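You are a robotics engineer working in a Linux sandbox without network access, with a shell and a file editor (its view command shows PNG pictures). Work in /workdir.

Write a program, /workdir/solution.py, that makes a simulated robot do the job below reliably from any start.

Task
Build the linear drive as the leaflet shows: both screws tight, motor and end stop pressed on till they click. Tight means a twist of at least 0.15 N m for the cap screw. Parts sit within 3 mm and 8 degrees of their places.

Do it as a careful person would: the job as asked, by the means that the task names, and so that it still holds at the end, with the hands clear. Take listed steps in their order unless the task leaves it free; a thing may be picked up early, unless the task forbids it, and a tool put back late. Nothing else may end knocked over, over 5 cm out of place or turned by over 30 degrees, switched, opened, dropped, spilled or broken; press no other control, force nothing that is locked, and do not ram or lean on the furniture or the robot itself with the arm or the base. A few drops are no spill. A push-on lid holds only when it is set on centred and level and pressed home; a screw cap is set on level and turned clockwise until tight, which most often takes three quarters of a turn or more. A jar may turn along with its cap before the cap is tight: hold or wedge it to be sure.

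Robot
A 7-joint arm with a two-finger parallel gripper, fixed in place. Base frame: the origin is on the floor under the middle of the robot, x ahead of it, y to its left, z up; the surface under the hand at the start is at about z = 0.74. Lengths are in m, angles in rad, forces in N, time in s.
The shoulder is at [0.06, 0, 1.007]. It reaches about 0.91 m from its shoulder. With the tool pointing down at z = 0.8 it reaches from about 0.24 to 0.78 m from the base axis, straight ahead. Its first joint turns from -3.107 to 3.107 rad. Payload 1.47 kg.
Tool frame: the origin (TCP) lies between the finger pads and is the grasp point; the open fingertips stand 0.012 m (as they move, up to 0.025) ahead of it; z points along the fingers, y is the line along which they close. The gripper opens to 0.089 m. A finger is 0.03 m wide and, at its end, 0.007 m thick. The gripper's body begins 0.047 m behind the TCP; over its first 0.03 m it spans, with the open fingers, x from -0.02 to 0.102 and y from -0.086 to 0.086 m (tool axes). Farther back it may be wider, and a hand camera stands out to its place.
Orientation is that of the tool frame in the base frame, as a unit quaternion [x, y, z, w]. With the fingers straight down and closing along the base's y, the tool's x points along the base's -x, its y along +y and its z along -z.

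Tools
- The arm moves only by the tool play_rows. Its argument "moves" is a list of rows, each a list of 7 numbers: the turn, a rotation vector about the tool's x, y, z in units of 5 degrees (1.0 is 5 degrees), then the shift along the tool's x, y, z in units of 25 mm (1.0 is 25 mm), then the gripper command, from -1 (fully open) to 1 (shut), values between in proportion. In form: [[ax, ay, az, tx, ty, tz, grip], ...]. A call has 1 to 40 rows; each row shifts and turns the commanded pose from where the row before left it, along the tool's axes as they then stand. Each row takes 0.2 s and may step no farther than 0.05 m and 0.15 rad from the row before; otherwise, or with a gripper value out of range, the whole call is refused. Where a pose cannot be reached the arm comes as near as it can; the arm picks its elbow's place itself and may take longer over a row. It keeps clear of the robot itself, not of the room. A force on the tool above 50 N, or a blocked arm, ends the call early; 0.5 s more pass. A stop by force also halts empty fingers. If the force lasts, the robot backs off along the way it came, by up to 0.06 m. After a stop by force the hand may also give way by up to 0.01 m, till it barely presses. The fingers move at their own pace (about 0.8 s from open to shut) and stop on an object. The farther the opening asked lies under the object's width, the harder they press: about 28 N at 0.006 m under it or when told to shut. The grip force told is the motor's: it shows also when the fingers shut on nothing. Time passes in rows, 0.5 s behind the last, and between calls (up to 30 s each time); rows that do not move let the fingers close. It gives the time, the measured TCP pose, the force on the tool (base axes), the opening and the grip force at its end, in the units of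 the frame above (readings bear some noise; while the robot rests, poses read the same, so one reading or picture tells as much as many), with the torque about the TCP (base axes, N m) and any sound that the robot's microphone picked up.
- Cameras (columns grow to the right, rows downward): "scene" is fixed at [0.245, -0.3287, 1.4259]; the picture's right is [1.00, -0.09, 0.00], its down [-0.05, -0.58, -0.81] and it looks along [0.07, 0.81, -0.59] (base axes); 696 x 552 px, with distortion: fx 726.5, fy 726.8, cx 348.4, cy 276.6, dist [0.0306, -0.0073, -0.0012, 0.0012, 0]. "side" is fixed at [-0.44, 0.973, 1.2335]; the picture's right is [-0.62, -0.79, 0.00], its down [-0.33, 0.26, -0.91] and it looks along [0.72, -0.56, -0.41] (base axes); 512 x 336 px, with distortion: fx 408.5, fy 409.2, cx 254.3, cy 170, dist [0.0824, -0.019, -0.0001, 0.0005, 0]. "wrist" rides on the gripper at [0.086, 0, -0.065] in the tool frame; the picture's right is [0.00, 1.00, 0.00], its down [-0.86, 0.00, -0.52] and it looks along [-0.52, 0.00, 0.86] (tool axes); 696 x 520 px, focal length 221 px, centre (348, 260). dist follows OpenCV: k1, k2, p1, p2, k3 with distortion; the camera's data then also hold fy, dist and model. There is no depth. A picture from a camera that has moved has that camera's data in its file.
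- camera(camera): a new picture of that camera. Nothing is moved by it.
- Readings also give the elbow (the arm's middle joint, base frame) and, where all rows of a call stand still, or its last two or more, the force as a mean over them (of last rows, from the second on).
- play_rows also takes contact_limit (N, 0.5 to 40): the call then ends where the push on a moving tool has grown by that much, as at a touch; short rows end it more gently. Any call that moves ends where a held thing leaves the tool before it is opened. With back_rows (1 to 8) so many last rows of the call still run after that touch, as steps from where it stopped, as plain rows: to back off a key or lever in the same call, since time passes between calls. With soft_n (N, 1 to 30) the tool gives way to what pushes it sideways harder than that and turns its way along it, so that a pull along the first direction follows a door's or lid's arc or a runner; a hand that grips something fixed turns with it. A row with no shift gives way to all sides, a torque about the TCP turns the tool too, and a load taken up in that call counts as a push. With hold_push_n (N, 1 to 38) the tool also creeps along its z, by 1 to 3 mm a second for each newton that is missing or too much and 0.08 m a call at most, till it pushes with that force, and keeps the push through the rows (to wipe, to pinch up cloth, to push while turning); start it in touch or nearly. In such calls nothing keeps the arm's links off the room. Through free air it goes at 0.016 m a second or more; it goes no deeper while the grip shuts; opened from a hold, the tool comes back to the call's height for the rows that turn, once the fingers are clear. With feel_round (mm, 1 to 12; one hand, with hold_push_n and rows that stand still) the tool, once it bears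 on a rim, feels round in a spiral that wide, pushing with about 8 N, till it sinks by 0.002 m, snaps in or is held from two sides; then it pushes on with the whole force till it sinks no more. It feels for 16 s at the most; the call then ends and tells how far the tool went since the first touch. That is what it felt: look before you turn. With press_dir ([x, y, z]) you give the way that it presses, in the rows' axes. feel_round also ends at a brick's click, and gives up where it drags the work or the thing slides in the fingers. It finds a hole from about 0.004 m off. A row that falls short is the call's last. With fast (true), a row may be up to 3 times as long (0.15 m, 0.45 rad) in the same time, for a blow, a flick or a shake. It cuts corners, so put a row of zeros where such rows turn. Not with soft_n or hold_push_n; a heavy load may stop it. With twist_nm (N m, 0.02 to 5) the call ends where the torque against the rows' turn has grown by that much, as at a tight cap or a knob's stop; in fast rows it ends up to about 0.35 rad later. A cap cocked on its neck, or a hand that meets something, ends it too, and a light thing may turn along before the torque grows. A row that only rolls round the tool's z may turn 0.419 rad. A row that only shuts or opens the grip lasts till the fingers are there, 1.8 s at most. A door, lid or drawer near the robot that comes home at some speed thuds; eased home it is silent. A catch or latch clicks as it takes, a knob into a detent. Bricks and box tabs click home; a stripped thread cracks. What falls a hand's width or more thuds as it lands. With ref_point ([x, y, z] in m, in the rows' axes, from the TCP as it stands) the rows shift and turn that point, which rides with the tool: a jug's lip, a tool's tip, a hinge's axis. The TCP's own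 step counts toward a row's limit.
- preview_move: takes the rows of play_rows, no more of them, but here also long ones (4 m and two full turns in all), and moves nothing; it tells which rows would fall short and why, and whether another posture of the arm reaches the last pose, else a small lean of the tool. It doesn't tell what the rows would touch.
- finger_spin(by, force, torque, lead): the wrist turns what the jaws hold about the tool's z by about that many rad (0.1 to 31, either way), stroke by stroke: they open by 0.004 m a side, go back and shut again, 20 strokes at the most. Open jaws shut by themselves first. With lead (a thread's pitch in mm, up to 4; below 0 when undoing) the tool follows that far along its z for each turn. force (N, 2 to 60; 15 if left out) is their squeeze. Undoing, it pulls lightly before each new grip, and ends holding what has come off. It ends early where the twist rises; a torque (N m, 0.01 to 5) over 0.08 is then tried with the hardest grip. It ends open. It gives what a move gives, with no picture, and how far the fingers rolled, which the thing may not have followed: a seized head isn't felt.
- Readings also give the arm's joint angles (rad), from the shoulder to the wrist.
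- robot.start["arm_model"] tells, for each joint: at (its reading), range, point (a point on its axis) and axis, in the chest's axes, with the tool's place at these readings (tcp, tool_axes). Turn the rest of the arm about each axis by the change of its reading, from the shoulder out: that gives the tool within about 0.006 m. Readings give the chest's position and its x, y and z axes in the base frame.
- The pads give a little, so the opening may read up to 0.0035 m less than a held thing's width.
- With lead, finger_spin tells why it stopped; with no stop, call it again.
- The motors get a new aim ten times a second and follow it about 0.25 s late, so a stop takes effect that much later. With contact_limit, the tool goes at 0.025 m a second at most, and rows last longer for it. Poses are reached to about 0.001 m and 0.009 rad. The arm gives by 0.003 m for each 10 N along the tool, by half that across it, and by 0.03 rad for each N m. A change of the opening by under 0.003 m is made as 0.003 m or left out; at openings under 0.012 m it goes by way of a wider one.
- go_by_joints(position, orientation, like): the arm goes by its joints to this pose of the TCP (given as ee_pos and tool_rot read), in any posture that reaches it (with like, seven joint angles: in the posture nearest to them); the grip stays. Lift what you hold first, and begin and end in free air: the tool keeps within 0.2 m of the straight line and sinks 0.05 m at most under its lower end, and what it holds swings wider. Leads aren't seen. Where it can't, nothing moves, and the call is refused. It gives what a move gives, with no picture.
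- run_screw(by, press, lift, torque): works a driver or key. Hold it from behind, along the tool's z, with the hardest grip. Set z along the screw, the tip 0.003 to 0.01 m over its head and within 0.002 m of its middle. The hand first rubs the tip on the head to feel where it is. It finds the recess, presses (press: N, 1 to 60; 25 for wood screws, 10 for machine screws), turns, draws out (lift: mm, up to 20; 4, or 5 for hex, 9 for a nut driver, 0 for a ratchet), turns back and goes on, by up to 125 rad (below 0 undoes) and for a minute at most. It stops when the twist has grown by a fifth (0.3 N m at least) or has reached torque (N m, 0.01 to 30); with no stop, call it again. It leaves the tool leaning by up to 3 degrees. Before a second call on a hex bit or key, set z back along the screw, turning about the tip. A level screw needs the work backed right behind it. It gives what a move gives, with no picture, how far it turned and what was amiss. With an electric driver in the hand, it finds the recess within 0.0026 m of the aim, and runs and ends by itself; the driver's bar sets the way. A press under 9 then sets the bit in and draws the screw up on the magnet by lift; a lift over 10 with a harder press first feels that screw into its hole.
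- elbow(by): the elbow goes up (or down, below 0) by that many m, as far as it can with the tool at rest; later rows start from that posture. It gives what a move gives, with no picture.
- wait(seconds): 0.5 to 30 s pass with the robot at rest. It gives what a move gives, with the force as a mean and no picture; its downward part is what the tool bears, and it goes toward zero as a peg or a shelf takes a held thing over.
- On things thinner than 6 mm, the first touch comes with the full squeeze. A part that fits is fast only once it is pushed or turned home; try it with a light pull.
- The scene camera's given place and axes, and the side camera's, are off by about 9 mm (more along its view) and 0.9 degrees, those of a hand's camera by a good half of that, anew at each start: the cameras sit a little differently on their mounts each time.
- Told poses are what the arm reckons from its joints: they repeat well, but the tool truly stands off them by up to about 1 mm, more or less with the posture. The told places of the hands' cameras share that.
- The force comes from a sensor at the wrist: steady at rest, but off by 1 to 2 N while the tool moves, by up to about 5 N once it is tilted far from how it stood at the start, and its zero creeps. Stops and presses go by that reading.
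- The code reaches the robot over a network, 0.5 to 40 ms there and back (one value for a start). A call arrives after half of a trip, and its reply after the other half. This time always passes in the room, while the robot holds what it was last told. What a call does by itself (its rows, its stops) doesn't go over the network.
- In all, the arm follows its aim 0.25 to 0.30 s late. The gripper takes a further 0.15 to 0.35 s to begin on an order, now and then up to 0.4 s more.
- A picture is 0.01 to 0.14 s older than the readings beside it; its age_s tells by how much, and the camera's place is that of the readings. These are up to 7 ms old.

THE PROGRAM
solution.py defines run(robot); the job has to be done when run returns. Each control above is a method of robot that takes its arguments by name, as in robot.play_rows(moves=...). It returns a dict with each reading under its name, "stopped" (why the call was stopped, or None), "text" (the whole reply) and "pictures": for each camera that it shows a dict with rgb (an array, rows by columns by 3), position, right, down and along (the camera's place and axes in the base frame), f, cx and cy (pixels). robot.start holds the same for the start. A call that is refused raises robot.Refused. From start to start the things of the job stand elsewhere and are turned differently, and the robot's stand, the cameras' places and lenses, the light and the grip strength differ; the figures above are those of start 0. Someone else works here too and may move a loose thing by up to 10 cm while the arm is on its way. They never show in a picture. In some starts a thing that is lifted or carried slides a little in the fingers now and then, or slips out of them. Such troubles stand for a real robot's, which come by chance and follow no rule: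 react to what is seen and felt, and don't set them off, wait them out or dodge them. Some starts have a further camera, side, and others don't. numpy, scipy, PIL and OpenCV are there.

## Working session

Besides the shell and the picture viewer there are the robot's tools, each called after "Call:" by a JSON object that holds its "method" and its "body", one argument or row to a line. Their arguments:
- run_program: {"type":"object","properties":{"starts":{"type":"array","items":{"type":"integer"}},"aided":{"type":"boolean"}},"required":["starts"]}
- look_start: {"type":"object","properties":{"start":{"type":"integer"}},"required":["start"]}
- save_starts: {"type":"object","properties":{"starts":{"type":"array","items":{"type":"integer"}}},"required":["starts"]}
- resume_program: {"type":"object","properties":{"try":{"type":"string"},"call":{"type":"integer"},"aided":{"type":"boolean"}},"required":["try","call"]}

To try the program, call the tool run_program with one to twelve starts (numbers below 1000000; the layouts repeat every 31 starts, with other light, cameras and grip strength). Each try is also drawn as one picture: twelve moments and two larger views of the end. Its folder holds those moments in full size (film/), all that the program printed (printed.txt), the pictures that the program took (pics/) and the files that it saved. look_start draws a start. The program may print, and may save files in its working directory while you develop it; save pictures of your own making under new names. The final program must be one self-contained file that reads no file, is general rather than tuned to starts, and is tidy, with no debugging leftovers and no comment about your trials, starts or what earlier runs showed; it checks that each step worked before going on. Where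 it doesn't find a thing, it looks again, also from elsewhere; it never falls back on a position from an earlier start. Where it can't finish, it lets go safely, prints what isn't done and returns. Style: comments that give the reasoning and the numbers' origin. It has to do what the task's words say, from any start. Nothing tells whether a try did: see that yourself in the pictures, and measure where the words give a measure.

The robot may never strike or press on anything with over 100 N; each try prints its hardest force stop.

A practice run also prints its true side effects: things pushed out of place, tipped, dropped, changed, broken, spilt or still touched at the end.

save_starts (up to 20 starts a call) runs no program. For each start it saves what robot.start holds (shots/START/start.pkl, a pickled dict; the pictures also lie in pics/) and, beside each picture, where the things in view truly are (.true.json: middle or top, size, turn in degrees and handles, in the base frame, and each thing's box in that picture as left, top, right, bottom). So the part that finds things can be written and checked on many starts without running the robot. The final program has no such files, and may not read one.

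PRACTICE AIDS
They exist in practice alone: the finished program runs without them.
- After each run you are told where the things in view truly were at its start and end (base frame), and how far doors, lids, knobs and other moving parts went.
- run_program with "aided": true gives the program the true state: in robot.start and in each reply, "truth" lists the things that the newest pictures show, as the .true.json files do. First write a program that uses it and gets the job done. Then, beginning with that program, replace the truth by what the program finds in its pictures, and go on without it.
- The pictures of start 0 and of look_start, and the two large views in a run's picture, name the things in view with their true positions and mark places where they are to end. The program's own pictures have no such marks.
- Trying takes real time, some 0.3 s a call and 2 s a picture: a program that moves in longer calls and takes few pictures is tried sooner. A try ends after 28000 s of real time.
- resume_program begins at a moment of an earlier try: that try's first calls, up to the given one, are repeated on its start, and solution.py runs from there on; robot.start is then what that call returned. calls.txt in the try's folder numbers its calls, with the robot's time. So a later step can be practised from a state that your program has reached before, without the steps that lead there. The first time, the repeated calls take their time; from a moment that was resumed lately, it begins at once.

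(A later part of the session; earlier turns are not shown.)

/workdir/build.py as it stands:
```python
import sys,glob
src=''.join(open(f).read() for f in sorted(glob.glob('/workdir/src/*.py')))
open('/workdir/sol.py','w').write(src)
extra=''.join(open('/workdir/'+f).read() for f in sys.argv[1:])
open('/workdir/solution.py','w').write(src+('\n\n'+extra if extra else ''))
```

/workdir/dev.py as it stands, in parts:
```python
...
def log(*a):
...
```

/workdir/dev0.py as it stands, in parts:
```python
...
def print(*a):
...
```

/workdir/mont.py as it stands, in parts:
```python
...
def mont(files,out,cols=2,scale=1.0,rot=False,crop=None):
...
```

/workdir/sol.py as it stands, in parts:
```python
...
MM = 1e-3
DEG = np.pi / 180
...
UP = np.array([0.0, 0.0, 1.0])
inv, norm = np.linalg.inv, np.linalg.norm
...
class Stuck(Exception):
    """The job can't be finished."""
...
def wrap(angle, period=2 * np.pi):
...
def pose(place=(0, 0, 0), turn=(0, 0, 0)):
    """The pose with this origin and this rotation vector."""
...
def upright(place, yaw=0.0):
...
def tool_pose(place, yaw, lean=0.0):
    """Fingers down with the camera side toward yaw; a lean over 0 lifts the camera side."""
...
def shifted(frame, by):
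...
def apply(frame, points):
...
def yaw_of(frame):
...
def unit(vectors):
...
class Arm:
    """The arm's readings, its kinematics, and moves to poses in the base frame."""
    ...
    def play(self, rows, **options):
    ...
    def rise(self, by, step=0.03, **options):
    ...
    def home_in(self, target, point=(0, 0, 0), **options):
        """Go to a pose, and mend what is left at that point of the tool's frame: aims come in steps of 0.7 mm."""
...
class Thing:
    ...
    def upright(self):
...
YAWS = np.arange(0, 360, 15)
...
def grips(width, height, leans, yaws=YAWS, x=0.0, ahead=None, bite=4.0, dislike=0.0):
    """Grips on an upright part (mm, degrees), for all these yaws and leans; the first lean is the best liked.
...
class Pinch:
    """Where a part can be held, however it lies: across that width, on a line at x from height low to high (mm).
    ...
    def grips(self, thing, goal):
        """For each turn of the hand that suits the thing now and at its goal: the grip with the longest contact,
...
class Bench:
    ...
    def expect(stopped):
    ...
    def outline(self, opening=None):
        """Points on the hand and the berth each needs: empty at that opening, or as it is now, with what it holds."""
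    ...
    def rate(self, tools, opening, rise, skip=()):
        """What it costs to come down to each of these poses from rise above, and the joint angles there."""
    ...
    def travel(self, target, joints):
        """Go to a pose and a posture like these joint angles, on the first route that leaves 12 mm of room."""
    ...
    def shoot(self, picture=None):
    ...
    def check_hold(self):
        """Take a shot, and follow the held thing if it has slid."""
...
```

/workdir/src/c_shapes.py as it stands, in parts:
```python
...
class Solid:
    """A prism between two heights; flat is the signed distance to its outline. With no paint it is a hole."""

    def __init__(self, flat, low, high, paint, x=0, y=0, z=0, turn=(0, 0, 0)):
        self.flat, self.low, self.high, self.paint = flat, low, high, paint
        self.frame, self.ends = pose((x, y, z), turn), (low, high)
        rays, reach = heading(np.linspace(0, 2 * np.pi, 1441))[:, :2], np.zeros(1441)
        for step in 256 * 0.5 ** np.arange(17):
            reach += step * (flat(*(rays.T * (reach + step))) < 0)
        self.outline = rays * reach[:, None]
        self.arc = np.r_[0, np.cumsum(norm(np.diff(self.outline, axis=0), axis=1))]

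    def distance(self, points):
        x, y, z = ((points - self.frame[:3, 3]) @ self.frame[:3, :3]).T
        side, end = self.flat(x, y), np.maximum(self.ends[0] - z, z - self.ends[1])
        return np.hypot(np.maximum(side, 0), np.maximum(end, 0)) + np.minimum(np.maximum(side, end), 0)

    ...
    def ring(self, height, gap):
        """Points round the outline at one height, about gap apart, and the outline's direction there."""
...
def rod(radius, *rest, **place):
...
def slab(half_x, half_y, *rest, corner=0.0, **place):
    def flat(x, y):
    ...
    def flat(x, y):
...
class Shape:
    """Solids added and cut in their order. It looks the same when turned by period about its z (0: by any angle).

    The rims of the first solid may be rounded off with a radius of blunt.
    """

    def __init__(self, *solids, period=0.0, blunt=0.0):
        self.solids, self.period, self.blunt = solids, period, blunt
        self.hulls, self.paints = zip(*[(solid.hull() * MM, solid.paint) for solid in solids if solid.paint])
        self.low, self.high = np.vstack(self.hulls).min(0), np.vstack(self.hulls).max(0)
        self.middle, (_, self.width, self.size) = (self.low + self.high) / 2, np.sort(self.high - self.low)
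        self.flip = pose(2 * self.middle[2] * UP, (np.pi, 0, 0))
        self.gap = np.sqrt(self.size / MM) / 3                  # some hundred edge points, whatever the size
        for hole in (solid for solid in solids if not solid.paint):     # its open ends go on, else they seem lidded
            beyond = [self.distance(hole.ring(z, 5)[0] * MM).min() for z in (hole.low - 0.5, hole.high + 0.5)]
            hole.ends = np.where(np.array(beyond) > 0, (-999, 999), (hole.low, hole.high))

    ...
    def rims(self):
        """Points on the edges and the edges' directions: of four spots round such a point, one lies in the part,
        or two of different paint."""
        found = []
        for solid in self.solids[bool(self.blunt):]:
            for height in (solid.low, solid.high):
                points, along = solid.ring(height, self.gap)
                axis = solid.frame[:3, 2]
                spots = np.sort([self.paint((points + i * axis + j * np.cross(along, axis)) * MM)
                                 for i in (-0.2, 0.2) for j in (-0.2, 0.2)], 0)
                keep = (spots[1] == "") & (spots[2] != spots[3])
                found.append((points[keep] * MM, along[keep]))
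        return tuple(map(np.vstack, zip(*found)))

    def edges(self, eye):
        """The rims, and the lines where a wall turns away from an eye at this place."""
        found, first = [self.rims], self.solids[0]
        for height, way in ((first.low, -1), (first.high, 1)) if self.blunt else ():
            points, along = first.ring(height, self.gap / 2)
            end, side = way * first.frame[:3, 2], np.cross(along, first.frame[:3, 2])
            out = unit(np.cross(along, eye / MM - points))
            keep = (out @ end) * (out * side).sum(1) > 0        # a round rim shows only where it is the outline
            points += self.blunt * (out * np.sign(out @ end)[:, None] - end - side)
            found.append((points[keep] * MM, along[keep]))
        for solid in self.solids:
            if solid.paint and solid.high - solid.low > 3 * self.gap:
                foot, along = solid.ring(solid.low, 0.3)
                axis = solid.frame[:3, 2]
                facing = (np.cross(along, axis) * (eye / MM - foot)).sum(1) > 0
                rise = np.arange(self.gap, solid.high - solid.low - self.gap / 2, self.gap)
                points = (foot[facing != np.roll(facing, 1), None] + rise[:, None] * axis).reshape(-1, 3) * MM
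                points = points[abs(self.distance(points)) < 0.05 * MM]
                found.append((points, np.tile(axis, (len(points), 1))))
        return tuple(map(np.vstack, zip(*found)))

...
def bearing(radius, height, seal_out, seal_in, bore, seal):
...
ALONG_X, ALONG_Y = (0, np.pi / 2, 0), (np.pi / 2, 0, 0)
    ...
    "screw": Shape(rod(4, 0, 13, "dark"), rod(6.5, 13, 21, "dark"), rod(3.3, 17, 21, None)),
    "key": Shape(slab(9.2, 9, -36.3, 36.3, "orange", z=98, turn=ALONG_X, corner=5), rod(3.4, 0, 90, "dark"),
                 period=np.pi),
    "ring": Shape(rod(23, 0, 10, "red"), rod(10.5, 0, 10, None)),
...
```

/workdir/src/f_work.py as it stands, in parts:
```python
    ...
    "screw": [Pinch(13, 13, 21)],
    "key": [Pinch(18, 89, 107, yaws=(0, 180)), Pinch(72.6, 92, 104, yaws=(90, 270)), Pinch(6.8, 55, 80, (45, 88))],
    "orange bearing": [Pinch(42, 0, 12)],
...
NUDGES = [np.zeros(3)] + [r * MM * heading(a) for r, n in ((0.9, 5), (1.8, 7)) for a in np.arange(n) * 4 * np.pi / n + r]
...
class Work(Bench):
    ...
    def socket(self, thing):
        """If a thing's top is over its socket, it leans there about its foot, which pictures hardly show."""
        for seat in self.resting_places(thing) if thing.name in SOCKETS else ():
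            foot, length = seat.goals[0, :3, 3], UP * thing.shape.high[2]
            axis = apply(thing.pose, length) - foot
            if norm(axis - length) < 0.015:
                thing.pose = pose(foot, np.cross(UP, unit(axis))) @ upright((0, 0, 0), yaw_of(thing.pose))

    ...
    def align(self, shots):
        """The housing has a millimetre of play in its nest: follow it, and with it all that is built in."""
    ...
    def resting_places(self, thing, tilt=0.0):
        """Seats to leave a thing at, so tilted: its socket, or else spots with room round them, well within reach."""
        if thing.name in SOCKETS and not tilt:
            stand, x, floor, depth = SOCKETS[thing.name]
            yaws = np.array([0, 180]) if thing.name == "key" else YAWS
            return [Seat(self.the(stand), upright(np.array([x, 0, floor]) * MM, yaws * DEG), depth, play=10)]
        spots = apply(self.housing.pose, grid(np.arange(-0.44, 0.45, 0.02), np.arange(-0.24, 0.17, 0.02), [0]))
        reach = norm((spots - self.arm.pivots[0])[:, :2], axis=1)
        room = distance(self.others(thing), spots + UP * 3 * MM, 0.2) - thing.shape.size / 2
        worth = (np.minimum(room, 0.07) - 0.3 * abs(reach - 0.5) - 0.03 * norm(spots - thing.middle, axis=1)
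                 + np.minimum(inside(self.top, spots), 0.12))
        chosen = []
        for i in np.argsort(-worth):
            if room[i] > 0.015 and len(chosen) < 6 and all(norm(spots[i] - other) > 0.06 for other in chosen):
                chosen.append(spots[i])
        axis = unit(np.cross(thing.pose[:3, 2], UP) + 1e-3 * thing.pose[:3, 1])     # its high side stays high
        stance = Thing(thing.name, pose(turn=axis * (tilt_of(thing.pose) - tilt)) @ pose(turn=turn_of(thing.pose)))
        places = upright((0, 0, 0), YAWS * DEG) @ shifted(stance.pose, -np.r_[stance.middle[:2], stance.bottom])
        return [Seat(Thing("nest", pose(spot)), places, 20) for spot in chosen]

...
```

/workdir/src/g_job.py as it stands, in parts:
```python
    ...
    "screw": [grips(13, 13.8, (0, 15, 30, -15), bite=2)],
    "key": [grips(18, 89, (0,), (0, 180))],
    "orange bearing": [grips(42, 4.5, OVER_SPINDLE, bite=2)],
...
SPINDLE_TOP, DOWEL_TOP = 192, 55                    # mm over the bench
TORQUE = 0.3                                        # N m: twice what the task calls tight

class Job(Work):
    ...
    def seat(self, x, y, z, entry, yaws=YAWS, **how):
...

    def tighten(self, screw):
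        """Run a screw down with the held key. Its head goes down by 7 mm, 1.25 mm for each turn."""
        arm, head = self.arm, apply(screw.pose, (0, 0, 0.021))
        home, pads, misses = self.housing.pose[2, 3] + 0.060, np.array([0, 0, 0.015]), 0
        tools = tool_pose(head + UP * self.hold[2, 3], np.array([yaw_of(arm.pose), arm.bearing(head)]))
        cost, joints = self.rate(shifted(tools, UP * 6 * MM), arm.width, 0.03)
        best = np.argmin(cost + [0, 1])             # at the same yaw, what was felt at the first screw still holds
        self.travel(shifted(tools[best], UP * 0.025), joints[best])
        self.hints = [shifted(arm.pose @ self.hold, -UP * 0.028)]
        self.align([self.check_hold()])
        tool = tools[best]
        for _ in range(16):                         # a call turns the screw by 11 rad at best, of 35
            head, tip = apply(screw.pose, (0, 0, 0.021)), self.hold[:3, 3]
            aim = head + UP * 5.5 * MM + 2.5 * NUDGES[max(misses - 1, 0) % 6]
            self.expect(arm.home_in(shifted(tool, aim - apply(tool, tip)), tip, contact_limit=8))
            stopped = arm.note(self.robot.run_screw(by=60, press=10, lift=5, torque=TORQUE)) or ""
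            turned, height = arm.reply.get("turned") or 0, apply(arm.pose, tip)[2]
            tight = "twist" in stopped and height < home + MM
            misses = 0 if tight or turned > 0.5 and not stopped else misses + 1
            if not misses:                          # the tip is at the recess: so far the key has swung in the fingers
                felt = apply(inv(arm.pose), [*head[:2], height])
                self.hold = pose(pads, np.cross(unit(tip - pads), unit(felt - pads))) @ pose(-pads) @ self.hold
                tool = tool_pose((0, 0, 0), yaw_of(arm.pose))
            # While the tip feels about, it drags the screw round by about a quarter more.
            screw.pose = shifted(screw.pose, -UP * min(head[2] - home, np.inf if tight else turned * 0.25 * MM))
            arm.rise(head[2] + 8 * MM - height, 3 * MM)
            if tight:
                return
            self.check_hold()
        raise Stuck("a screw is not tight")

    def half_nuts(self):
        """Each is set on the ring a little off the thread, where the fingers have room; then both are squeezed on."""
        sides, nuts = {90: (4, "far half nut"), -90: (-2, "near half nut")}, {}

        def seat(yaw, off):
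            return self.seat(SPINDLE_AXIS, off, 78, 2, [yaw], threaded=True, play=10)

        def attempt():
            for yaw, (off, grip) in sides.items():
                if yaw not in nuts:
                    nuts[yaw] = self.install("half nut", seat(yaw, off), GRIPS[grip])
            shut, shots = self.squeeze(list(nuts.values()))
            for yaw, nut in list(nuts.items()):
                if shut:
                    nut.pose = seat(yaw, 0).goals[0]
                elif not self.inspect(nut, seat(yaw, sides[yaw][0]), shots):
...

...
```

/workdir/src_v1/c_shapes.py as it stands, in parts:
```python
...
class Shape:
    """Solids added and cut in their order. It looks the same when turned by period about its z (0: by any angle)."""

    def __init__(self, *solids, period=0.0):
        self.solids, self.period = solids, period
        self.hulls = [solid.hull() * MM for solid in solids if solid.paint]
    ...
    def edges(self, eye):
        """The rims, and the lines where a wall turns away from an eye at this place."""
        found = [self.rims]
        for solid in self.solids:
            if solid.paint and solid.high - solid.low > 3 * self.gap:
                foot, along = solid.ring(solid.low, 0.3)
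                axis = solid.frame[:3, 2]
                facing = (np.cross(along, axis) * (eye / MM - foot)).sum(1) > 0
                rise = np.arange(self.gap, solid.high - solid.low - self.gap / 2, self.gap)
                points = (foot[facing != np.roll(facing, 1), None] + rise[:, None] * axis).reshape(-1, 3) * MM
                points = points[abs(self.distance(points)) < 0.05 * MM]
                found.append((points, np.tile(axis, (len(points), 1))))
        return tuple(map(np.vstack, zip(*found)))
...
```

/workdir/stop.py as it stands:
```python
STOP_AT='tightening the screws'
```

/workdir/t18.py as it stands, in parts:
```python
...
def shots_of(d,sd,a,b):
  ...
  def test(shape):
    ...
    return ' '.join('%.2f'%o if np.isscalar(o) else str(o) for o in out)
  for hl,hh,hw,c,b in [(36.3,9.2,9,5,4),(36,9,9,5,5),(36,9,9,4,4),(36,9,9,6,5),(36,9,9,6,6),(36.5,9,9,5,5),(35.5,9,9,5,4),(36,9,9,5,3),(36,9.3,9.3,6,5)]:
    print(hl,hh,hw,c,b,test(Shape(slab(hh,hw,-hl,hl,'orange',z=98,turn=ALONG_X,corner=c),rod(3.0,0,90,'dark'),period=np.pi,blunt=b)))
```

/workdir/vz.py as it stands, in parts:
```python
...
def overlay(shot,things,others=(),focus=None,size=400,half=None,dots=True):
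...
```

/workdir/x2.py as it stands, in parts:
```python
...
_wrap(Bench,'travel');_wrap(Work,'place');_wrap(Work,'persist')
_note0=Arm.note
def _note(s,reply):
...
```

```bash
cd /workdir && python - <<'E'
p='src/c_shapes.py';s=open(p).read()
s=s.replace('''    """Solids added and cut in their order. It looks the same when turned by period about its z (0: by any angle).

    The rims of the first solid may be rounded off with a radius of blunt.
    """

    def __init__(self, *solids, period=0.0, blunt=0.0):
        self.solids, self.period, self.blunt = solids, period, blunt''','''    """Solids added and cut in their order. It looks the same when turned by period about its z (0: by any angle)."""

    def __init__(self, *solids, period=0.0):
        self.solids, self.period = solids, period''')
s=s.replace("self.solids[bool(self.blunt):]","self.solids")
a=s.index("        found, first = [self.rims]");b=s.index("            if solid.paint and solid.high - solid.low > 3")
s=s[:a]+'''        found = [self.rims]
        for solid in self.solids:
            axis = solid.frame[:3, 2]
            for height, end in ((solid.low, -axis), (solid.high, axis)) if solid.blunt else ():
                points, along = solid.ring(height, self.gap / 2)
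                side, out = np.cross(along, axis), unit(np.cross(along, eye / MM - points))
                keep = (out @ end) * (out * side).sum(1) > 0    # a rounded rim shows only where it is the outline
                points += solid.blunt * (out * np.sign(out @ end)[:, None] - end - side)
                found.append((points[keep] * MM, along[keep]))
'''+s[b:]
s=s.replace('''                foot, along = solid.ring(solid.low, 0.3)
                axis = solid.frame[:3, 2]
''','''                foot, along = solid.ring(solid.low, 0.3)
''')
s=s.replace('''    """A prism between two heights; flat is the signed distance to its outline. With no paint it is a hole."""

    def __init__(self, flat, low, high, paint, x=0, y=0, z=0, turn=(0, 0, 0)):
        self.flat, self.low, self.high, self.paint = flat, low, high, paint''','''    """A prism between two heights; flat is the signed distance to its outline, blunt the radius of its rims.

    With no paint it is a hole.
    """

    def __init__(self, flat, low, high, paint, x=0, y=0, z=0, turn=(0, 0, 0), blunt=0):
        self.flat, self.low, self.high, self.paint, self.blunt = flat, low, high, paint, blunt''')
s=s.replace('''        side, end = self.flat(x, y), np.maximum(self.ends[0] - z, z - self.ends[1])
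        return np.hypot(np.maximum(side, 0), np.maximum(end, 0)) + np.minimum(np.maximum(side, end), 0)''','''        side, end = self.flat(x, y) + self.blunt, np.maximum(self.ends[0] - z, z - self.ends[1]) + self.blunt
        return np.hypot(np.maximum(side, 0), np.maximum(end, 0)) + np.minimum(np.maximum(side, end), 0) - self.blunt''')
open(p,'w').write(s)
s=open('t18.py').read()
s=s[:s.index("  for hl,hh")]+'''  for hl,hh,hw,c,b in [(36,9,9,5,5),(36,9,9,6,5),(36,9,9,6,6),(36,9,9,6,4),(35.5,9,9,6,4),(36.5,9,9,6,6),(36,9,9,7,6),(36,9,9,5.4,5.4),(35,9,9,6,4),(35,9,9,6,3)]:
    print(hl,hh,hw,c,b,test(Shape(slab(hh,hw,-hl,hl,'orange',z=98,turn=ALONG_X,corner=c,blunt=b),rod(3.0,0,90,'dark'),period=np.pi)))
'''
open('t18.py','w').write(s)
E
python build.py; python t18.py
```

```text
36 9 9 5 5 0.67 [-1.5  1.7] 0.54 [-0.3  0.5] 0.71 [ 1.2 -1.5] 0.54 [ -0.8  -0.1 114.3]
36 9 9 6 5 0.76 [ 1. -1.] 0.60 [-0.3  0.4] 0.83 [ 1.4 -1.7] 0.57 [ -0.6  -0.1 113.9]
36 9 9 6 6 0.75 [ 1.4 -1.5] 0.55 [-0.4  0.5] 0.71 [-1.8  1.4] 0.60 [ -0.4  -0.1 113.4]
36 9 9 6 4 0.68 [-1.4  1.5] 0.62 [-0.1  0.3] 0.75 [ 1.1 -1.4] 0.57 [ -0.8  -0.1 114.4]
35.5 9 9 6 4 0.79 [ 0.9 -1. ] 0.60 [-0.4  0.5] 0.81 [ 1.5 -1.8] 0.60 [ -0.7  -0.1 114.1]
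36.5 9 9 6 6 0.79 [-1.7  1.6] 0.58 [-0.2  0.3] 0.85 [ 1.3 -1.7] 0.61 [ -0.6  -0.1 113.8]
36 9 9 7 6 0.84 [ 1.4 -1.8] 0.55 [-0.5  0.5] 0.79 [-1.8  1.3] 0.60 [ -0.3  -0.1 113.4]
36 9 9 5.4 5.4 0.69 [-1.7  1.8] 0.52 [-0.4  0.6] 0.81 [ 1.3 -1.7] 0.56 [ -0.6  -0.1 114. ]
35 9 9 6 4 0.76 [ 1.3 -1.3] 0.57 [-0.4  0.5] 0.69 [-1.9  1.3] 0.58 [ -0.5  -0.1 113.8]
35 9 9 6 3 0.75 [ 0.7 -0.7] 0.60 [-0.3  0.4] 0.74 [-1.2  0.7] 0.60 [ -0.6  -0.1 114.2]
```

```bash
cd /workdir && cat > t19.py <<'E'
from t18 import *
S,TH=shots_of('031_start96','runs/030_start96/state_346.pkl',0,392)
key=[t for t in TH if t.name=='key'][0];others=[t for t in TH if t is not key]
print([t for t in S[0].truth if 'key' in t['name']])
hold=np.array([[-1,-.0068,.0019,-.0003],[-.0068,1,-.0005,-.0001],[-.0019,-.0005,-1,.1145],[0,0,0,1]])
sh=Shape(slab(9,9,-36,36,'orange',z=98,turn=ALONG_X,corner=6,blunt=5),rod(3.0,0,90,'dark'),period=np.pi)
ims=[]
for s in S[:5]+[S[6]]:
    k=Thing('key',key.pose if s.n<380 else s.carrier@hold,sh);f=Thing('key',k.pose@pose((0,0,.098)),Shape(slab(30,9,-9,9,'orange')))
    ims.append(overlay(s,[k],focus=f,size=480,half=None if s.n>380 else None))
mont.mont(ims,'v/a.png',3)
E
python t19.py
```

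```text
[{'name': 'tee handled hex key', 'centre': [0.566, 0.205, 0.798], 'size': [0.076, 0.018, 0.108], 'yaw': -45.0, 'tilt': 0, 'foot_top_z': [0.744, 0.852]}]
```

View /workdir/v/a.png

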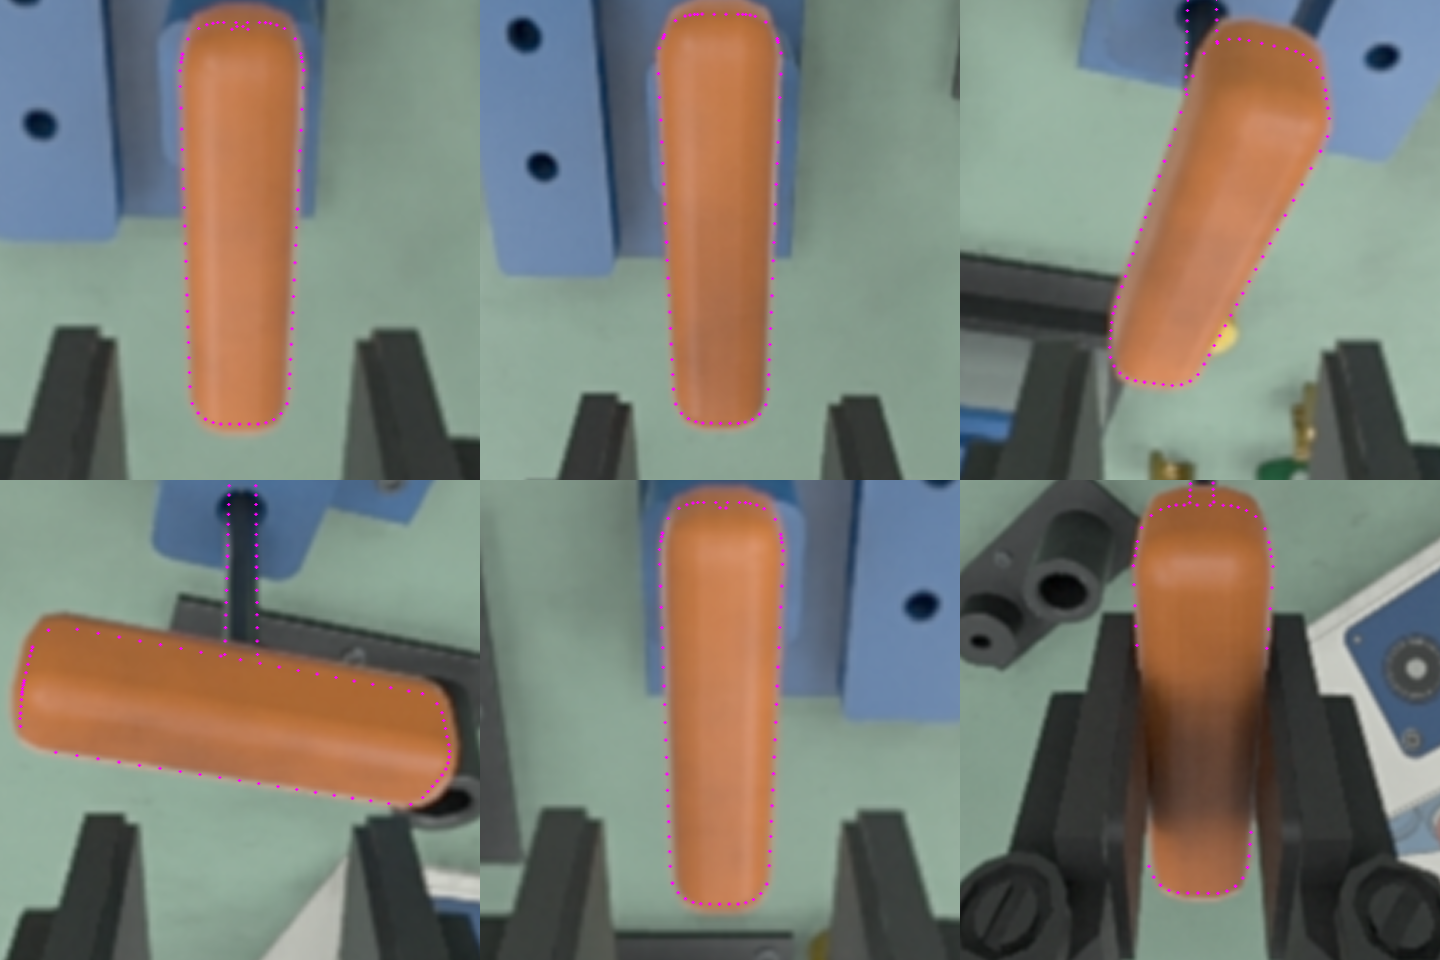

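```bash
cd /workdir && python - <<'E'
s=open('t18.py').read()
s=s[:s.index("  for hl,hh")]+'''  for hl,hh,hw,c,b,z in [(38,10,9,6,6,98),(38,10,9,5,5,98),(38,10,9,7,7,98),(38,9,9,6,6,99),(38,11,9,7,7,97),(38,11,9,6,6,97),(38,10,9,7,6,98),(38,10,9,6,5,98),(38,10,9,6,6,97.5)]:
    print(hl,hh,hw,c,b,z,test(Shape(slab(hh,hw,-hl,hl,'orange',z=z,turn=ALONG_X,corner=c,blunt=b),rod(3.1,0,90,'dark'),period=np.pi)))
'''
open('t18.py','w').write(s)
E
python t18.py
```

```text
38 10 9 6 6 98 0.84 [-0.5  0.6] 0.59 [-0.2  0.4] 0.76 [ 0.2 -0.3] 0.76 [ -1.2  -0.1 115.6]
38 10 9 5 5 98 0.63 [0.1 0.1] 0.43 [ 0.  -0.1] 0.64 [-0.3  0.2] 0.52 [ -1.2  -0.1 115.4]
38 10 9 7 7 98 0.81 [-0.8  0.8] 0.69 [-0.3  0.5] 0.92 [ 0.3 -0.7] 0.75 [ -3.4  -0.1 116. ]
38 9 9 6 6 99 0.85 [-0.7  0.8] 0.57 [-0.2  0.6] 0.86 [ 0.3 -1. ] 0.66 [ -2.8  -0.1 116.6]
38 11 9 7 7 97 0.91 [-0.3  0.3] 0.79 [-0.3  0.3] 0.95 [-0.1 -0.3] 0.77 [ -0.   -0.1 114.9]
38 11 9 6 6 97 0.79 [-0.1  0.3] 0.63 [-0.1  0.2] 0.82 [-0.5 -0.2] 0.69 [  3.6  -0.1 114.2]
38 10 9 7 6 98 0.92 [-0.5  0.6] 0.63 [-0.2  0.4] 0.92 [ 0.1 -0.6] 0.80 [ -1.4  -0.1 115.8]
38 10 9 6 5 98 0.68 [-0.5  0.1] 0.52 [-0.1  0.3] 0.72 [-0.  -0.2] 0.66 [  2.2  -0.1 115.1]
38 10 9 6 6 97.5 0.91 [-0.3  0.3] 0.70 [-0.2  0.3] 0.87 [-0.2 -0.4] 0.76 [ -1.   -0.1 115.1]
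```

```bash
cd /workdir && python - <<'E'
p='src/c_shapes.py';s=open(p).read()
s=s.replace('''Shape(slab(9.2, 9, -36.3, 36.3, "orange", z=98, turn=ALONG_X, corner=5), rod(3.4, 0, 90, "dark"),
                 period=np.pi),''','''Shape(slab(11, 9, -38, 38, "orange", z=97, turn=ALONG_X, corner=7, blunt=7), rod(3.2, 0, 87, "dark"),
                 period=np.pi),''')
open(p,'w').write(s)
p='src/f_work.py';s=open(p).read()
s=s.replace('''[Pinch(18, 89, 107, yaws=(0, 180)), Pinch(72.6, 92, 104, yaws=(90, 270)), Pinch(6.8, 55, 80, (45, 88))]''','''[Pinch(18, 89, 105, yaws=(0, 180)), Pinch(76, 92, 102, yaws=(90, 270)), Pinch(6.4, 55, 80, (45, 85))]''')
open(p,'w').write(s)
p='src/g_job.py';s=open(p).read()
s=s.replace('grips(18, 89, (0,), (0, 180))','grips(18, 86, (0,), (0, 180))')
a=s.index('    def tighten(self');b=s.index('    def half_nuts')
s=s[:a]+'''    def tighten(self, screw):
        """Run a screw down with the held key, in strokes of the wrist. It goes down by 7 mm, 1.25 mm for each turn.

        A key that rests on the head drags a loose screw along, and drops 4.5 mm into it when the flats meet. The
        push is light: rubbing it about, as run_screw does, would swing this long key in the fingers.
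        """
        arm, home = self.arm, self.housing.pose[2, 3] + 0.060
        head = apply(screw.pose, (0, 0, 0.021))
        start = tool_pose((0, 0, 0), arm.bearing(head) + STROKE / 2)

        def tip():
            return apply(arm.pose, self.hold[:3, 3])

        def over(place):
            return shifted(start, place - apply(start, self.hold[:3, 3]))

        def roll(angle, rows, **options):
            return arm.play([[0, 0, angle / rows / (5 * DEG), 0, 0, 0]] * rows + [np.zeros(6)],
                            ref_point=self.hold[:3, 3].tolist(), **options) or ""

        self.travel(over(head + UP * 0.025), self.rate(over(head)[None], arm.width, 0.03)[1][0])
        self.hints = [shifted(arm.pose @ self.hold, -UP * 0.028)]
        self.align([self.check_hold()])
        head = aim = apply(screw.pose, (0, 0, 0.021))
        last, misses = np.inf, 0
        for _ in range(30):                         # seven strokes do it if the key is in for all of them
            self.expect(arm.home_in(over(aim + UP * 3 * MM + NUDGES[misses % len(NUDGES)]), self.hold[:3, 3],
                                    contact_limit=8))
            arm.rise(-0.02, 2 * MM, contact_limit=3)
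            touched = tip()
            stopped = roll(STROKE, 13, hold_push_n=5, twist_nm=TORQUE)
            ended = tip()
            log('      stroke',self.robot.n,'touch',((touched-head)*1e3).round(1),'end',((ended-head)*1e3).round(1),'yaw %.0f'%(yaw_of(inv(start)@arm.pose)/DEG),'T',arm.reply['ft_torque'],arm.reply.get('heard'),stopped[:60])
            if stopped:
                for i in range(2):
                    y=yaw_of(arm.pose);stopped = roll(0.3, 10, hold_push_n=5, twist_nm=TORQUE)
                    log('      again',((tip()-head)*1e3).round(1),'yaw %.1f'%(wrap(yaw_of(arm.pose)-y)/DEG),'T',arm.reply['ft_torque'],arm.reply.get('heard'),stopped[:60]);self.shoot();log([t for t in self.robot.seen if 'screw' in t['name'] or 'key' in t['name']])
                roll(-3 * DEG, 1)
            arm.rise(head[2] + 3 * MM - ended[2], 4 * MM)
            self.check_hold()
            if stopped and ended[2] < home - MM:
                screw.pose = shifted(screw.pose, UP * (home - head[2]))
                return
            misses += ended[2] > last - 0.3 * MM
            last = ended[2]
            if touched[2] - ended[2] > 3 * MM and norm((ended - head)[:2]) < 3 * MM and last > home - 6.5 * MM:
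                aim, misses = np.r_[ended[:2], head[2]], 0
            roll(-wrap(yaw_of(inv(start) @ arm.pose) - np.pi) - np.pi, 13)
        raise Stuck("a screw is not tight")

'''+s[b:]
s=s.replace('''TORQUE = 0.3 ''','''STROKE = 306 * DEG                                  # five flats of the key and its play; the wrist has 350 degrees
TORQUE = 0.3 ''')
open(p,'w').write(s)
E
echo "STOP_AT='the orange bearing'" > stop.py; python build.py dev.py stop.py x2.py
```

```text
(no output)
```

Call:
{"method": "resume_program", "body": {
  "try": "030_start96",
  "call": 346,
  "aided": true
}}

```text
start 96: the program ran to its end; ended at 779 s after 195 calls; force stops 0; side effects: none; picture: runs/032_start96/film.png
truly, at the start (base frame, m): small black ball bearing middle [0.425, 0.203, 0.745], turned -124.0 degrees; white gear wheel middle [0.121, 0.593, 0.751], turned 140.0 degrees; brass pinion middle [0.239, 0.476, 0.752], turned 145.0 degrees; short threaded spindle middle [0.566, 0.339, 0.835], turned -45.0 degrees; blue housing cover middle [0.331, 0.612, 0.748], turned 142.0 degrees; large orange ball bearing middle [0.171, 0.434, 0.746], turned 8.0 degrees; red buffer ring middle [0.126, 0.377, 0.745], turned 35.0 degrees; bronze half nut middle [0.318, 0.287, 0.753], turned -129.0 degrees; bronze half nut middle [0.289, 0.387, 0.753], turned 108.0 degrees; green nut carriage middle [0.242, 0.335, 0.757], turned -127.0 degrees; cap screw middle [0.329, 0.164, 0.75], turned 169.0 degrees; cap screw middle [0.452, 0.051, 0.75], turned -74.0 degrees; yellow end stop middle [0.416, 0.291, 0.749], turned 150.0 degrees; black motor middle [0.449, 0.131, 0.778], turned -40.0 degrees
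truly, at the end (base frame, m): white gear wheel middle [0.396, 0.425, 0.773], turned 125.0 degrees; short threaded spindle middle [0.395, 0.424, 0.842], turned -57.0 degrees; blue housing cover middle [0.41, 0.41, 0.795], turned -45.0 degrees; large orange ball bearing middle [0.171, 0.434, 0.746], turned 8.0 degrees; red buffer ring middle [0.126, 0.377, 0.745], turned 35.0 degrees; bronze half nut middle [0.318, 0.287, 0.753], turned -129.0 degrees; bronze half nut middle [0.289, 0.387, 0.753], turned 108.0 degrees; green nut carriage middle [0.242, 0.335, 0.757], turned -127.0 degrees; cap screw middle [0.344, 0.425, 0.789], turned -123.0 degrees; cap screw middle [0.477, 0.395, 0.789], turned -49.0 degrees; yellow end stop middle [0.416, 0.291, 0.749], turned 150.0 degrees; black motor middle [0.449, 0.131, 0.778], turned -40.0 degrees; gear housing middle [0.41, 0.41, 0.77], turned -45.0 degrees; tee handled hex key middle [0.564, 0.206, 0.798], turned -45.0 degrees; leaflet middle [0.56, 0.653, 0.873], turned -46.0 degrees
exit
```

```bash
cd /workdir; d=$(ls -d runs/* | tail -1); echo $d; cat $d/log.txt | cut -c1-460 | grep -v "hold err.*) $" | head -90
```

```text
runs/032_start96
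resumed /workdir/runs/031_start96/state_346.pkl
STEP 346 tightening the screws
346 474s INSTALL key
  346 474s pick key [0.567  0.2058 0.798 ] w 18 lean 0 cost 0.0
   picked w 0.0181 F 23 err (0.9 1.7 0.0|1 tilt 0/0) share 0.78
      stroke 369 touch [0.  0.  0.4] end [-0.5 -0.8 -5.6] yaw -53 T [-0.07, 0.19, 0.02] None 
      stroke 378 touch [-0.5 -1.  -1.6] end [-0.3 -0.7 -2.9] yaw -54 T [-0.12, 0.18, 0.01] None 
      stroke 387 touch [-1.1 -0.4 -2.9] end [-0.2 -1.1 -3.8] yaw -54 T [-0.13, 0.25, 0.01] None 
      stroke 396 touch [-0.2  0.7 -2.5] end [-0.1 -1.3 -4.8] yaw -54 T [-0.16, 0.22, 0.01] None 
      stroke 405 touch [ 0.7  0.1 -3.7] end [-0.4 -0.8 -9.4] yaw -54 T [-0.15, 0.13, 0.01] None 
      stroke 414 touch [-1.  -0.6 -9.3] end [ -0.3  -1.1 -10.4] yaw -53 T [-0.04, 0.09, 0.01] None 
      stroke 423 touch [-0.7 -0.5 -7.2] end [ -0.3  -1.1 -11.4] yaw -53 T [0.05, 0.23, 0.01] None 
      stroke 432 touch [-0.8 -0.2 -7.9] end [ -0.1  -0.8 -11.3] yaw -55 T [0.06, 0.03, 0.08] None stopped in row 14: the torque grew by the amount asked; the 
      again [ -0.3  -0.7 -11.3] yaw -4.1 T [0.02, -0.02, 0.04] None stopped in row 4: the torque grew by the amount asked; the c
[{'name': 'cap screw', 'centre': [0.344, 0.425, 0.797], 'size': [0.013, 0.013, 0.021], 'yaw': -91.0, 'tilt': 0, 'foot_top_z': [0.786, 0.807]}, {'name': 'cap screw', 'centre': [0.477, 0.395, 0.789], 'size': [0.013, 0.013, 0.021], 'yaw': -47.0, 'tilt': 0, 'foot_top_z': [0.779, 0.8]}, {'name': 'tee handled hex key', 'centre': [0.477, 0.395, 0.85], 'size': [0.076, 0.018, 0.108], 'yaw': 67.0, 'tilt': 0, 'foot_top_z': [0.796, 0.904]}]
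      again [ -0.5  -0.7 -11.3] yaw -1.1 T [0.01, 0.01, 0.02] None stopped in row 3: the torque grew by the amount asked; the c
[{'name': 'cap screw', 'centre': [0.344, 0.425, 0.797], 'size': [0.013, 0.013, 0.021], 'yaw': -91.0, 'tilt': 0, 'foot_top_z': [0.786, 0.807]}, {'name': 'cap screw', 'centre': [0.477, 0.395, 0.789], 'size': [0.013, 0.013, 0.021], 'yaw': -49.0, 'tilt': 0, 'foot_top_z': [0.779, 0.8]}, {'name': 'tee handled hex key', 'centre': [0.477, 0.395, 0.85], 'size': [0.076, 0.018, 0.108], 'yaw': 66.0, 'tilt': 0, 'foot_top_z': [0.796, 0.904]}]
    439 614s tight (1.3 1.7 0.5|0 tilt 0/0)
      stroke 453 touch [-0.1 -0.7 -1.1] end [ 0.2 -1.  -2. ] yaw -54 T [-0.34, 0.02, 0.0] None 
      stroke 459 touch [ 0.  -0.1 -0.9] end [-0.3 -1.2 -5.6] yaw -54 T [-0.21, 0.1, 0.01] None 
      stroke 465 touch [-0.7 -1.2 -6.4] end [ 0.2 -0.9 -7.4] yaw -54 T [-0.06, 0.02, 0.01] None 
      stroke 474 touch [-0.7 -1.1 -7.3] end [-0.3 -1.  -8.5] yaw -54 T [0.01, 0.08, 0.01] None 
      stroke 483 touch [-0.7 -1.  -5.3] end [ 0.  -1.  -9.7] yaw -54 T [0.0, 0.08, 0.01] None 
      stroke 492 touch [-0.  -1.1 -5.7] end [-0.2 -1.4 -6.7] yaw -54 T [-0.17, 0.23, 0.0] None 
      stroke 501 touch [ 1.  -0.8 -5.5] end [  0.   -1.2 -11.5] yaw -54 T [-0.08, 0.2, 0.01] None 
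      stroke 507 touch [-0.5 -1.  -8.2] end [  0.1  -1.8 -12.2] yaw -97 T [0.05, 0.04, -0.41] None stopped in row 13: the torque grew by the amount asked; the 
      again [ -0.1  -0.9 -12.3] yaw -13.8 T [0.02, 0.02, 0.09] None stopped in row 11: the torque grew by the amount asked; the 
[{'name': 'cap screw', 'centre': [0.344, 0.425, 0.789], 'size': [0.013, 0.013, 0.021], 'yaw': -122.0, 'tilt': 0, 'foot_top_z': [0.779, 0.8]}, {'name': 'cap screw', 'centre': [0.477, 0.395, 0.789], 'size': [0.013, 0.013, 0.021], 'yaw': -49.0, 'tilt': 0, 'foot_top_z': [0.779, 0.8]}, {'name': 'tee handled hex key', 'centre': [0.344, 0.425, 0.849], 'size': [0.076, 0.018, 0.108], 'yaw': 112.0, 'tilt': 0, 'foot_top_z': [0.795, 0.903]}]
      again [ -0.2  -0.9 -12.3] yaw -0.6 T [0.0, 0.05, 0.02] None stopped in row 3: the torque grew by the amount asked; the c
[{'name': 'cap screw', 'centre': [0.344, 0.425, 0.789], 'size': [0.013, 0.013, 0.021], 'yaw': -123.0, 'tilt': 0, 'foot_top_z': [0.779, 0.8]}, {'name': 'cap screw', 'centre': [0.477, 0.395, 0.789], 'size': [0.013, 0.013, 0.021], 'yaw': -49.0, 'tilt': 0, 'foot_top_z': [0.779, 0.8]}, {'name': 'tee handled hex key', 'centre': [0.344, 0.425, 0.849], 'size': [0.076, 0.018, 0.108], 'yaw': 111.0, 'tilt': 0, 'foot_top_z': [0.795, 0.903]}]
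    514 739s tight (0.6 1.5 0.5|0 tilt 0/0)
    531 770s inserted h -0.4 lean 0 guide (1.1 1.9 -0.6|-0 tilt 0/0)
    inspect True 0.67 seat (2.7 0.1 -0.0|0 tilt 0/3)
    spindle (0.8 0.7 -0.0|0 tilt 1/1)
STEP 541 the orange bearing
END 541 778.7 cpu 13 MB 226
```

```bash
cd /workdir && python - <<'E'
p='src/g_job.py';s=open(p).read()
a=s.index('        last, misses = np.inf, 0');b=s.index('    def half_nuts')
s=s[:a]+'''        last, misses = np.inf, 0
        for _ in range(30):                         # seven strokes do it if the key is in for all of them
            self.expect(arm.home_in(over(aim + UP * 3 * MM + NUDGES[misses % len(NUDGES)]), self.hold[:3, 3],
                                    contact_limit=8))
            arm.rise(-0.02, 2 * MM, contact_limit=3)
            touched = tip()
            # Near home it turns slowly, as a stop takes effect late. The hand then springs back: try the twist again.
            stopped = turn(STROKE, 27 if min(last, touched[2]) < home + 1.5 * MM else 13) and turn(0.36, 12)
            ended = tip()
            roll(-3 * DEG, 1)                       # the key sticks as long as it bears on the flats
            arm.rise(head[2] + 3 * MM - ended[2], 4 * MM)
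            self.check_hold()
            if stopped and ended[2] < home - MM and norm((ended - head)[:2]) < 4 * MM:
                screw.pose = shifted(screw.pose, UP * (home - head[2]))
                return
            misses, last = misses + (ended[2] > last - 0.3 * MM), ended[2]
            if touched[2] - 3 * MM > last > home - 6.5 * MM and norm((ended - head)[:2]) < 3 * MM:     # it dropped in
                aim, misses = np.r_[ended[:2], head[2]], 0
            roll(wrap(-yaw_of(inv(start) @ arm.pose) + STROKE / 2) - STROKE / 2, 14)
        raise Stuck("a screw is not tight")

'''+s[b:]
s=s.replace('''                            ref_point=self.hold[:3, 3].tolist(), **options) or ""
''','''                            ref_point=self.hold[:3, 3].tolist(), **options)

        def turn(angle, rows):
            return "torque" in (roll(angle, rows, hold_push_n=5, twist_nm=TORQUE) or "")
''')
open(p,'w').write(s)
p='src/f_work.py';s=open(p).read()
s=s.replace('''            yaws = np.array([0, 180]) if thing.name == "key" else YAWS
''','''            yaws = YAWS[:1] if thing.name == "key" else YAWS
''')
s=s.replace('''                thing.pose = pose(foot, np.cross(UP, unit(axis))) @ upright((0, 0, 0), yaw_of(thing.pose))''','''                yaw = yaw_of(seat.base.pose) + wrap(yaw_of(thing.pose) - yaw_of(seat.base.pose), np.pi)
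                thing.pose = pose(foot, np.cross(UP, unit(axis))) @ upright((0, 0, 0), yaw)''')
open(p,'w').write(s)
s=open('x2.py').read()
s=s.replace('''_note0=Arm.note''','''_play0=Arm.play
def _play(s,rows,**o):
    if 'twist_nm' not in o: return _play0(s,rows,**o)
    a=s.pose;r=_play0(s,rows,**o);t=o['ref_point']
    log('      stroke',s.robot.n,len(rows),'from',(apply(a,t)*1e3).round(1),'to',(apply(s.pose,t)*1e3).round(1),'yaw %.0f'%(yaw_of(inv(a)@s.pose)/DEG),'T',s.reply['ft_torque'][2],s.reply.get('heard') or '',(r or '')[:40]);return r
Arm.play=_play
_note0=Arm.note''')
open('x2.py','w').write(s)
E
python build.py; grep -n -A12 "INSTALL orange" runs/028_start75/log.txt | head -40 | cut -c1-200; grep -h -A3 -E "pick (orange|ring|carr)" runs/02[68]*/log.txt | grep -E "pick|hold" | cut -c1-130 | paste - - - | awk '{print $4,$(NF-22),$(NF-21),$(NF-20),$(NF-19)}' | head -0; grep -c . runs/028*/log.txt
```

```text
102:583 1364s INSTALL orange bearing
103-  583 1364s pick orange bearing [0.1782 0.458  0.746 ] w 42 lean -38 cost 0.2
104-   picked w 0.0420 F 27 err (-0.5 2.1 0.0|0 tilt 0/0) share 0.59
105-    599 1384s hold err (-2.3 1.9 0.3|0 tilt 0/0) 
106-    605 1394s hold err (-3.1 2.3 0.2|0 tilt 7/5) SLID [ 1.6749  0.     -1.485 ] 6.4
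107-    612 1400s hold err (-2.8 1.9 -7.6|0 tilt 3/13) SLID [6.3024 0.     4.5741] 3.6
108-    616 1404s hold err (-2.6 2.0 -8.5|0 tilt 0/10) 
109-    623 1411s hold err (-2.6 2.2 -8.5|0 tilt 1/9) 
110-    630 1418s hold err (-2.4 2.4 -8.6|0 tilt 1/9) 
111-    637 1425s hold err (-2.0 2.2 -8.4|0 tilt 0/10) 
112-    641 1430s inserted h 6.4 lean -48 guide (2.7 -3.0 -6.6|1 tilt 0/5)
113-   645 1438s LOOK AGAIN orange bearing [0.3245 0.5665 0.802 ] lastfit 0.19 258 (-1.5 2.5 -14.0|0 tilt 0/5)
114-   closely orange bearing 1.30 [0.3258 0.565  0.8158]
runs/028_start65/log.txt:297
runs/028_start68/log.txt:102
runs/028_start69/log.txt:189
runs/028_start70/log.txt:144
runs/028_start73/log.txt:167
runs/028_start75/log.txt:257
runs/028_start84/log.txt:109
runs/028_start91/log.txt:91
```

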